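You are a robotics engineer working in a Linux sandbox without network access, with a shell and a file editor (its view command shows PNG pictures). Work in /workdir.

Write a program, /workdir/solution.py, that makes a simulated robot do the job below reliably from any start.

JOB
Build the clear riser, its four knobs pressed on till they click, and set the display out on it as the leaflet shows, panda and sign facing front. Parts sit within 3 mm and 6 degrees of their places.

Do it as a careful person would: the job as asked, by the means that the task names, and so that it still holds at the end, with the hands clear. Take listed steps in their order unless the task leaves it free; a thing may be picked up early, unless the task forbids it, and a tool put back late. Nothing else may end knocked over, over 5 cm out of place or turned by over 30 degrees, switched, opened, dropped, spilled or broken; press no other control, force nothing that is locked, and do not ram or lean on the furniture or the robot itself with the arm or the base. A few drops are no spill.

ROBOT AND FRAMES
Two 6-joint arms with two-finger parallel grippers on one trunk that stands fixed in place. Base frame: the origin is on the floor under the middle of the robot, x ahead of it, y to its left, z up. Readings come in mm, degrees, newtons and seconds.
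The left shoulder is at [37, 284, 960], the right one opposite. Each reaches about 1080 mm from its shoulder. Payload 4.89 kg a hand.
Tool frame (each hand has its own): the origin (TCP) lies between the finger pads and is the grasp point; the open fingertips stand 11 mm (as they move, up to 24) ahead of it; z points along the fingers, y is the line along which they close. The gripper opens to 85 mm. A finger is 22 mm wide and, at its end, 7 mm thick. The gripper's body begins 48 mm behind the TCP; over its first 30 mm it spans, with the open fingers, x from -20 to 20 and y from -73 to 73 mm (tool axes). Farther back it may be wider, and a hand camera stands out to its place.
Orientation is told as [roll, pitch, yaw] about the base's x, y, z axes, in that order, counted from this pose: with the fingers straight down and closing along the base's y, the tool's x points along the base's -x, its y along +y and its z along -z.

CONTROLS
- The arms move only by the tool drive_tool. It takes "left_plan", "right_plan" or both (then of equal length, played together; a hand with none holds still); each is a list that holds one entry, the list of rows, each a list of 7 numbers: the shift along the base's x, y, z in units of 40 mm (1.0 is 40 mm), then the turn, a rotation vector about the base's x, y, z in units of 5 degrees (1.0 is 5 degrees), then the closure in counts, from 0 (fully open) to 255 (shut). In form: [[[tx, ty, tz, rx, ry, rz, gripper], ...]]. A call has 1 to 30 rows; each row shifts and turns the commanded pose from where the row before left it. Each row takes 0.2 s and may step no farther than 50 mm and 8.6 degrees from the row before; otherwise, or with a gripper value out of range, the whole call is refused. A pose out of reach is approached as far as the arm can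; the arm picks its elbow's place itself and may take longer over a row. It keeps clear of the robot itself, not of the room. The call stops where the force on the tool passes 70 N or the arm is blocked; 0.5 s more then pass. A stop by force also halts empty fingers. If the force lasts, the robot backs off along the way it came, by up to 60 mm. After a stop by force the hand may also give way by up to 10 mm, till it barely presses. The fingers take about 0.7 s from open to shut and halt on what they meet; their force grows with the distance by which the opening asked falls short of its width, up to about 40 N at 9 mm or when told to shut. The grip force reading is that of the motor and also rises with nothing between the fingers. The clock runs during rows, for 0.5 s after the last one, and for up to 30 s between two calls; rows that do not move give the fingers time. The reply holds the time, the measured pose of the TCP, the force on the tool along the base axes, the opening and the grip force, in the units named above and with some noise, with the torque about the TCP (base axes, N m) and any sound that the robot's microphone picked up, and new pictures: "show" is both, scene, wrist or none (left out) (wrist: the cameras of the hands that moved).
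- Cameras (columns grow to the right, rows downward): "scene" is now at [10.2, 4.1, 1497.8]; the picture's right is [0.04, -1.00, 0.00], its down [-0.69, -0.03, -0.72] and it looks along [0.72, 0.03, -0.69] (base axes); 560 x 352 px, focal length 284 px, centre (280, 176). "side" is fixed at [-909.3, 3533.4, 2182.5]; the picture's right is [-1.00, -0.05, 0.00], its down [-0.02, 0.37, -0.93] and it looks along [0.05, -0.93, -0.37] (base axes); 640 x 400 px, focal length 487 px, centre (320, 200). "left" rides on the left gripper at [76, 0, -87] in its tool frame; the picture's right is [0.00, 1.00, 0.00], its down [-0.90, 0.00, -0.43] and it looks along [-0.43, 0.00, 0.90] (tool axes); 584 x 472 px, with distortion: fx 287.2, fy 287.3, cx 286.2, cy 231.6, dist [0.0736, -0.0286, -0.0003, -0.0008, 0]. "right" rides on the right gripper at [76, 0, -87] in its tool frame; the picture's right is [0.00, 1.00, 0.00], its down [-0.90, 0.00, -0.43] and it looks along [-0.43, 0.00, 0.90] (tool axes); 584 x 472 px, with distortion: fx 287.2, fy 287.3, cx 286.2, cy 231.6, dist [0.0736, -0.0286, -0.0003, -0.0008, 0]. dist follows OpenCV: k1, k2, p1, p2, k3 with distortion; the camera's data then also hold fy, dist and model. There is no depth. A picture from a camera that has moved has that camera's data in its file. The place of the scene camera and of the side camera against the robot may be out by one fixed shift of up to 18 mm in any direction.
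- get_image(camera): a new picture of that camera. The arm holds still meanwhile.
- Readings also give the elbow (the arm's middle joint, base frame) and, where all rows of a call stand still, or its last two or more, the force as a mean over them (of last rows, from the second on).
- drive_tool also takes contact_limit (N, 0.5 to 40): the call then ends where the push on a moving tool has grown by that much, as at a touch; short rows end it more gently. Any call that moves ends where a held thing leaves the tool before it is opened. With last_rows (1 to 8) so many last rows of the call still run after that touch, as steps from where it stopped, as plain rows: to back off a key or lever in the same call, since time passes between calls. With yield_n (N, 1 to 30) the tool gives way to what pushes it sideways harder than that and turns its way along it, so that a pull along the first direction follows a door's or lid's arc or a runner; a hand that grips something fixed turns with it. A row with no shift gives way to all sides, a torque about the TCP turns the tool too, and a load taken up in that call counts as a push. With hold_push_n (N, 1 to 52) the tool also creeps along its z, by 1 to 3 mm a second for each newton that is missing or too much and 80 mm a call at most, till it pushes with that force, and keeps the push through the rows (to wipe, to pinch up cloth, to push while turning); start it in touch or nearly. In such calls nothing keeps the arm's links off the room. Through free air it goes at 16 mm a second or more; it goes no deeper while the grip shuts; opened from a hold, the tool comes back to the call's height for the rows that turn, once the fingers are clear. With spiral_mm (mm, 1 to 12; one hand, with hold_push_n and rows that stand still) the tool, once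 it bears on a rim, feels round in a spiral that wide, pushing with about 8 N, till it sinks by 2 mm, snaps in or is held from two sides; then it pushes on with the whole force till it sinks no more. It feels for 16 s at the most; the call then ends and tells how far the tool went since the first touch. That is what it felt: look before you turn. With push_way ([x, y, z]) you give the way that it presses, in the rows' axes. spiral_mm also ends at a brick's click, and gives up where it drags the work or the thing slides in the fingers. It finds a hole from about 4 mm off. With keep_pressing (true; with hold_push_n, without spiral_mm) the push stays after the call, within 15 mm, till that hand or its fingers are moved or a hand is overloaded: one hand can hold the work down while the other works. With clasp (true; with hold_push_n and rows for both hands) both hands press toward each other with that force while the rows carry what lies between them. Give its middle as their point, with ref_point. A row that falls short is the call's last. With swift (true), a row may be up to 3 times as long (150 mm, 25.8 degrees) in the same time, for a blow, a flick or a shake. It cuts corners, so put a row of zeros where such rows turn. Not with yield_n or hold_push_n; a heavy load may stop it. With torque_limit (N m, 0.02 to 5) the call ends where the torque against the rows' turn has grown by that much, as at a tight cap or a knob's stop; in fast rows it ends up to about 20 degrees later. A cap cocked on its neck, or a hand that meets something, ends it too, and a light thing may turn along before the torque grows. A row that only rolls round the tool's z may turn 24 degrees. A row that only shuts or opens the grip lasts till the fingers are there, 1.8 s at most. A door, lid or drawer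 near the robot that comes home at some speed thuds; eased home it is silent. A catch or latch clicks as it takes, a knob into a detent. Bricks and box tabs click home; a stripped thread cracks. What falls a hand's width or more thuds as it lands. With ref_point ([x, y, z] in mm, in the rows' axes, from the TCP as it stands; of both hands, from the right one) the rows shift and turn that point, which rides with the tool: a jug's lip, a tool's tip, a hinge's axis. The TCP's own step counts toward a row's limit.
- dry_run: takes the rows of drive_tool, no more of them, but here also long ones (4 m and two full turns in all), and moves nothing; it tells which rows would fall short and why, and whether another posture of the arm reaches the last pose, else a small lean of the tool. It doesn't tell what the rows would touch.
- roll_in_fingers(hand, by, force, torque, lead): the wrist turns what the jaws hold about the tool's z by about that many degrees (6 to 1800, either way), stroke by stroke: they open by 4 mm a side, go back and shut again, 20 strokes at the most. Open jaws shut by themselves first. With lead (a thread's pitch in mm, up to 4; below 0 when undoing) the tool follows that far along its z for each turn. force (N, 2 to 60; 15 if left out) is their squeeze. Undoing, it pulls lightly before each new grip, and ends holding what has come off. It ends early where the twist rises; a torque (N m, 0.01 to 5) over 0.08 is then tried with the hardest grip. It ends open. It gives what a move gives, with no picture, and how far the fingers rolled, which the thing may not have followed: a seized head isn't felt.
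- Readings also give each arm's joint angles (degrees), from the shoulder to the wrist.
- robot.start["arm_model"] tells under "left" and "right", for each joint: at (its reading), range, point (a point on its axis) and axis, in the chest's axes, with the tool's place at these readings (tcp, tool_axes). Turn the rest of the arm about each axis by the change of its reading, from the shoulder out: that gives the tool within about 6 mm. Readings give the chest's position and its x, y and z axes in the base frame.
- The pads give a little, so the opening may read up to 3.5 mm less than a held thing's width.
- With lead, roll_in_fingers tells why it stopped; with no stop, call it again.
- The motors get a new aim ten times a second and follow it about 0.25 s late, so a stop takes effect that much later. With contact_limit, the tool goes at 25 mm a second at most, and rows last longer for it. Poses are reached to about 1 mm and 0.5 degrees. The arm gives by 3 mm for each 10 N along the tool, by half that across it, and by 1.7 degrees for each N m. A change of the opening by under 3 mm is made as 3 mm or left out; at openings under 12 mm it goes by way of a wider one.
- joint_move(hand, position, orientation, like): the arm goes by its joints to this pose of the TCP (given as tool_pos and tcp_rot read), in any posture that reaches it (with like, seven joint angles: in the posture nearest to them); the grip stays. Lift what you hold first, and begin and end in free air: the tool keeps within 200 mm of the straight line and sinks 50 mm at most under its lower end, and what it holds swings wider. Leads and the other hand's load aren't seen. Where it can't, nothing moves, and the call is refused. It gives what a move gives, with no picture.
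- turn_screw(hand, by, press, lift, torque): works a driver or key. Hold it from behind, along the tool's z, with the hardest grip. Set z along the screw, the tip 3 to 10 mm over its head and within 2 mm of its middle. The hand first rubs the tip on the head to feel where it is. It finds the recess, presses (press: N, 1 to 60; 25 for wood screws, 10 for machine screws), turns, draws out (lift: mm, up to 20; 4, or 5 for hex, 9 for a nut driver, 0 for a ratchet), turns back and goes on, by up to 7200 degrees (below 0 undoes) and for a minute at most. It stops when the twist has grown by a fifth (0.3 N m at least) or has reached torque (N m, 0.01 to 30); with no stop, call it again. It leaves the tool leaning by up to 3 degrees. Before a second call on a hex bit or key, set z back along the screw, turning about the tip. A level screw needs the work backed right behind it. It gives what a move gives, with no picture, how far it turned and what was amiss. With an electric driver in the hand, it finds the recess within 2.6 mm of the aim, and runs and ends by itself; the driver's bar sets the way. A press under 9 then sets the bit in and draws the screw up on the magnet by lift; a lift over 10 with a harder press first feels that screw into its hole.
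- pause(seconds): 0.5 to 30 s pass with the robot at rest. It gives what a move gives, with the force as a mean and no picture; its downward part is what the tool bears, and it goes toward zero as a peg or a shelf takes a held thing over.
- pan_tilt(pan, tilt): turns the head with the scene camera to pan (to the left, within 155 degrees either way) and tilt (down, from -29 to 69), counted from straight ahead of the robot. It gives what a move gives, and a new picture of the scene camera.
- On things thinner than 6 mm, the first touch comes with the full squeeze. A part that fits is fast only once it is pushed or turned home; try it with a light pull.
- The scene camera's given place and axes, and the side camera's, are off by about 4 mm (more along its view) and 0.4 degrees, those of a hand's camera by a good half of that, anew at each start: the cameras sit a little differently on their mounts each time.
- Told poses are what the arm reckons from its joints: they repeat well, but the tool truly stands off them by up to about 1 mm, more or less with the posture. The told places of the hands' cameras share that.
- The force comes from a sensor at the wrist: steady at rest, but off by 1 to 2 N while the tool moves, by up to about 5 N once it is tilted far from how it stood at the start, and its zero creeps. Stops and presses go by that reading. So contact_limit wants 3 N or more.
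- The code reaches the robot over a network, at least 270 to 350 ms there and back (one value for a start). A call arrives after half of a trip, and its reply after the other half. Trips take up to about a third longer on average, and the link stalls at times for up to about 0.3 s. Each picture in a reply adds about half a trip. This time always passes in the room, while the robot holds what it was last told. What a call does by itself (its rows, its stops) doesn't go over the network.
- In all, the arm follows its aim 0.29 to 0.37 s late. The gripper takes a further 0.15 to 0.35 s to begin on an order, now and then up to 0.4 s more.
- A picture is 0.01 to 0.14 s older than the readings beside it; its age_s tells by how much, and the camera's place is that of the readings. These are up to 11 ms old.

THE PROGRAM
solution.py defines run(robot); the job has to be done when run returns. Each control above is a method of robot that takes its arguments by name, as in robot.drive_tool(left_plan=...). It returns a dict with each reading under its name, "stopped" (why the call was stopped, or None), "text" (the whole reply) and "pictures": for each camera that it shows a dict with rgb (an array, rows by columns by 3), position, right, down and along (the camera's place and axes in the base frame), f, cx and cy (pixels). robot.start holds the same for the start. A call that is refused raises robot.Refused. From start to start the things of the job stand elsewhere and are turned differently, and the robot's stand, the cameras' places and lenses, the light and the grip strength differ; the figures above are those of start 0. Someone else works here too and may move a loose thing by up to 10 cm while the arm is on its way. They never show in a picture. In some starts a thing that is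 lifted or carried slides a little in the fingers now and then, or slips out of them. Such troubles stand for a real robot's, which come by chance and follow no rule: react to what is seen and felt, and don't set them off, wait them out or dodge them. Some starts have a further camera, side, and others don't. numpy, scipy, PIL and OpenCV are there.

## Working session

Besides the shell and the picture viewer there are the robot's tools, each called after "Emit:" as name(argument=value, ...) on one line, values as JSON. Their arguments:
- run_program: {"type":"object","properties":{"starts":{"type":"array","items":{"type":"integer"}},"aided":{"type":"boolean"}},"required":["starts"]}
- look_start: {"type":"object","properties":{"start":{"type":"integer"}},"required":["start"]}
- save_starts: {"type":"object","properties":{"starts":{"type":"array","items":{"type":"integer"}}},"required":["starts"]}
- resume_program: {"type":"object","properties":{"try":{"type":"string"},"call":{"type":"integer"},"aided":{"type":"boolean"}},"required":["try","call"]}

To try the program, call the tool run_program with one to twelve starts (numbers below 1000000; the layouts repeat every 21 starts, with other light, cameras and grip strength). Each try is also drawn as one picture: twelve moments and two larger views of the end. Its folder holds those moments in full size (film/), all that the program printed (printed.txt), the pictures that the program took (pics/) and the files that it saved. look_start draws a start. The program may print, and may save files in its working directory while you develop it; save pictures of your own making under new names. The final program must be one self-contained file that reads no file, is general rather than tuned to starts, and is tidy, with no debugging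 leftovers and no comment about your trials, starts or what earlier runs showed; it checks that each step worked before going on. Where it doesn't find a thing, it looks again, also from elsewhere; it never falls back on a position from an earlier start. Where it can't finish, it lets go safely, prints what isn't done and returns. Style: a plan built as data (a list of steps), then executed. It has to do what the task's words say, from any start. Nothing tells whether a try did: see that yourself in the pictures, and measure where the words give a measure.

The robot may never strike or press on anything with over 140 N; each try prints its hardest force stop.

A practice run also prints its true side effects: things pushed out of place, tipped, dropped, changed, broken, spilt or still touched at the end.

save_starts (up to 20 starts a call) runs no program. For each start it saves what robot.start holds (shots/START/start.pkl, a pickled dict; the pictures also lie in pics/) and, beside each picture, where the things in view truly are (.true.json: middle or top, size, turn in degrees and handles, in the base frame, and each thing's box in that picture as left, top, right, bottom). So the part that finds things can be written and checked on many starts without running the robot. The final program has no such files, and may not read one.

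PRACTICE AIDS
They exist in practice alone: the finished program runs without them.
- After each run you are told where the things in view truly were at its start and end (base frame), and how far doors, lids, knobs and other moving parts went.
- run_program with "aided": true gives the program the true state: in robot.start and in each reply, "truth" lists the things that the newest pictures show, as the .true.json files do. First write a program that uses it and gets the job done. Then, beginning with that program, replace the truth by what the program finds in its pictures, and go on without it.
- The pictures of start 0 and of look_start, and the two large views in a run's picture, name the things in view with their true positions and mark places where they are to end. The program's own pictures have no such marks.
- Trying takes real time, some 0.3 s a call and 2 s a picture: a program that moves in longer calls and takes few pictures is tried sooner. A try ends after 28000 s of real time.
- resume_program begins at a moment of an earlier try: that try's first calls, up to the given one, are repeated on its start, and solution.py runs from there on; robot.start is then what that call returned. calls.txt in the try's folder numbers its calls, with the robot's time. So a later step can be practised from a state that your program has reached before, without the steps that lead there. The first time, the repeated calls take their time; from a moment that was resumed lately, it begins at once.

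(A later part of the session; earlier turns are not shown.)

```bash
cd /workdir && sed -n 2178,2200p solution.py; sed -n 2080,2112p solution.py; ls runs/071_start222/film runs/071_start222/pics | tail -30
```

```text
        return False

    def press_knob(self, kind, base, place, rim):
        if not self.put(kind, base, place, rim):
            return False
        knob = self.placed[kind, place]
        if knob in self.clicked:
            return True
        hand = self.touch(knob)
        for force in (20, 35, 50):
            reached = hand.press(force, 2)
            if hand.clicked:
                break
        self.travel(hand, hand.tool)
        if not hand.clicked and reached < 46:
            raise Setback("the knob has not clicked")
        return True

    def check_posts(self, steps):
        """Look at the posts again, for a jolt may unseat one, and put right any that need it."""
        if not all(self.inspect(post) for post in self.scene.all("post")):
            raise Setback("a post has left its hole")
        return all(step.action(self, *step.details) for step in steps)
        self.travel(hand, hand.tool)

    def touch(self, thing):
        """Set the shut fingertips of a hand on top of the thing."""
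        relief = Relief(self.scene.without(thing))
        move = choose_move(thing, thing.pose, relief, relief, [top_of(thing.kind, thing.rest)])
        if move is None:
            raise Failure(f"there is no way to reach the {thing.kind}")
        hand = self.use(move.side)
        hand.asked, hand.clicked = 0, False
        self.travel(hand, thing.pose @ move.grasp)
        if thing.rim:
            self.glance(hand, thing.on)
        if abs(hand.lower(raised(thing.pose @ move.grasp, -8), 16) - 8) > (4 if thing.rim else 7.5):
            thing.lose()
            raise Setback(f"the fingertips do not bear on the {thing.kind}")
        return hand

    def slide(self, thing, goals, costs):
        """Drag the thing over the table to the cheapest goal, or clear one thing from its way."""
        share = np.linspace(0, 1, 25)
        index, bulge_x, bulge_y = grid(range(len(goals)), (0, -40, 40), (0, -50, 50, -100, 100))
        places = np.linspace(place_of(thing.pose), place_of(goals[index]), 25, axis=1)
        places += np.c_[bulge_x, bulge_y, 0 * index][:, None] * np.sin(np.pi * share)[:, None]
        yaws = yaw_of(thing.pose) + np.outer(wrap(yaw_of(goals[index]) - yaw_of(thing.pose)), share)
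        paths = frame(places) @ about(Z, yaws)
        others, blocked = self.scene.in_the_way(thing, paths[:, 2:], 7)
        movable = np.array([other.loose for other in others])
        cost = costs[index] + np.hypot(bulge_x, bulge_y) / 60 + blocked @ np.where(movable, 3, 100)
        cost += 0.7 * self.scene.in_the_way(thing, paths[:, -1:], 25)[1].sum(1)
        best = cost.argmin()
        path, blockers = paths[best], list(compress(others, blocked[best] & movable))
        if blocked[best].any():
494_right.json
494_right.png
496_right.json
496_right.png
502_right.json
502_right.png
507_right.json
507_right.png
509_right.json
509_right.png
514_right.json
514_right.png
519_right.json
519_right.png
521_right.json
521_right.png
527_right.json
527_right.png
532_right.json
532_right.png
534_right.json
534_right.png
539_right.json
539_right.png
544_right.json
544_right.png
546_right.json
546_right.png
548_right.json
548_right.png
```

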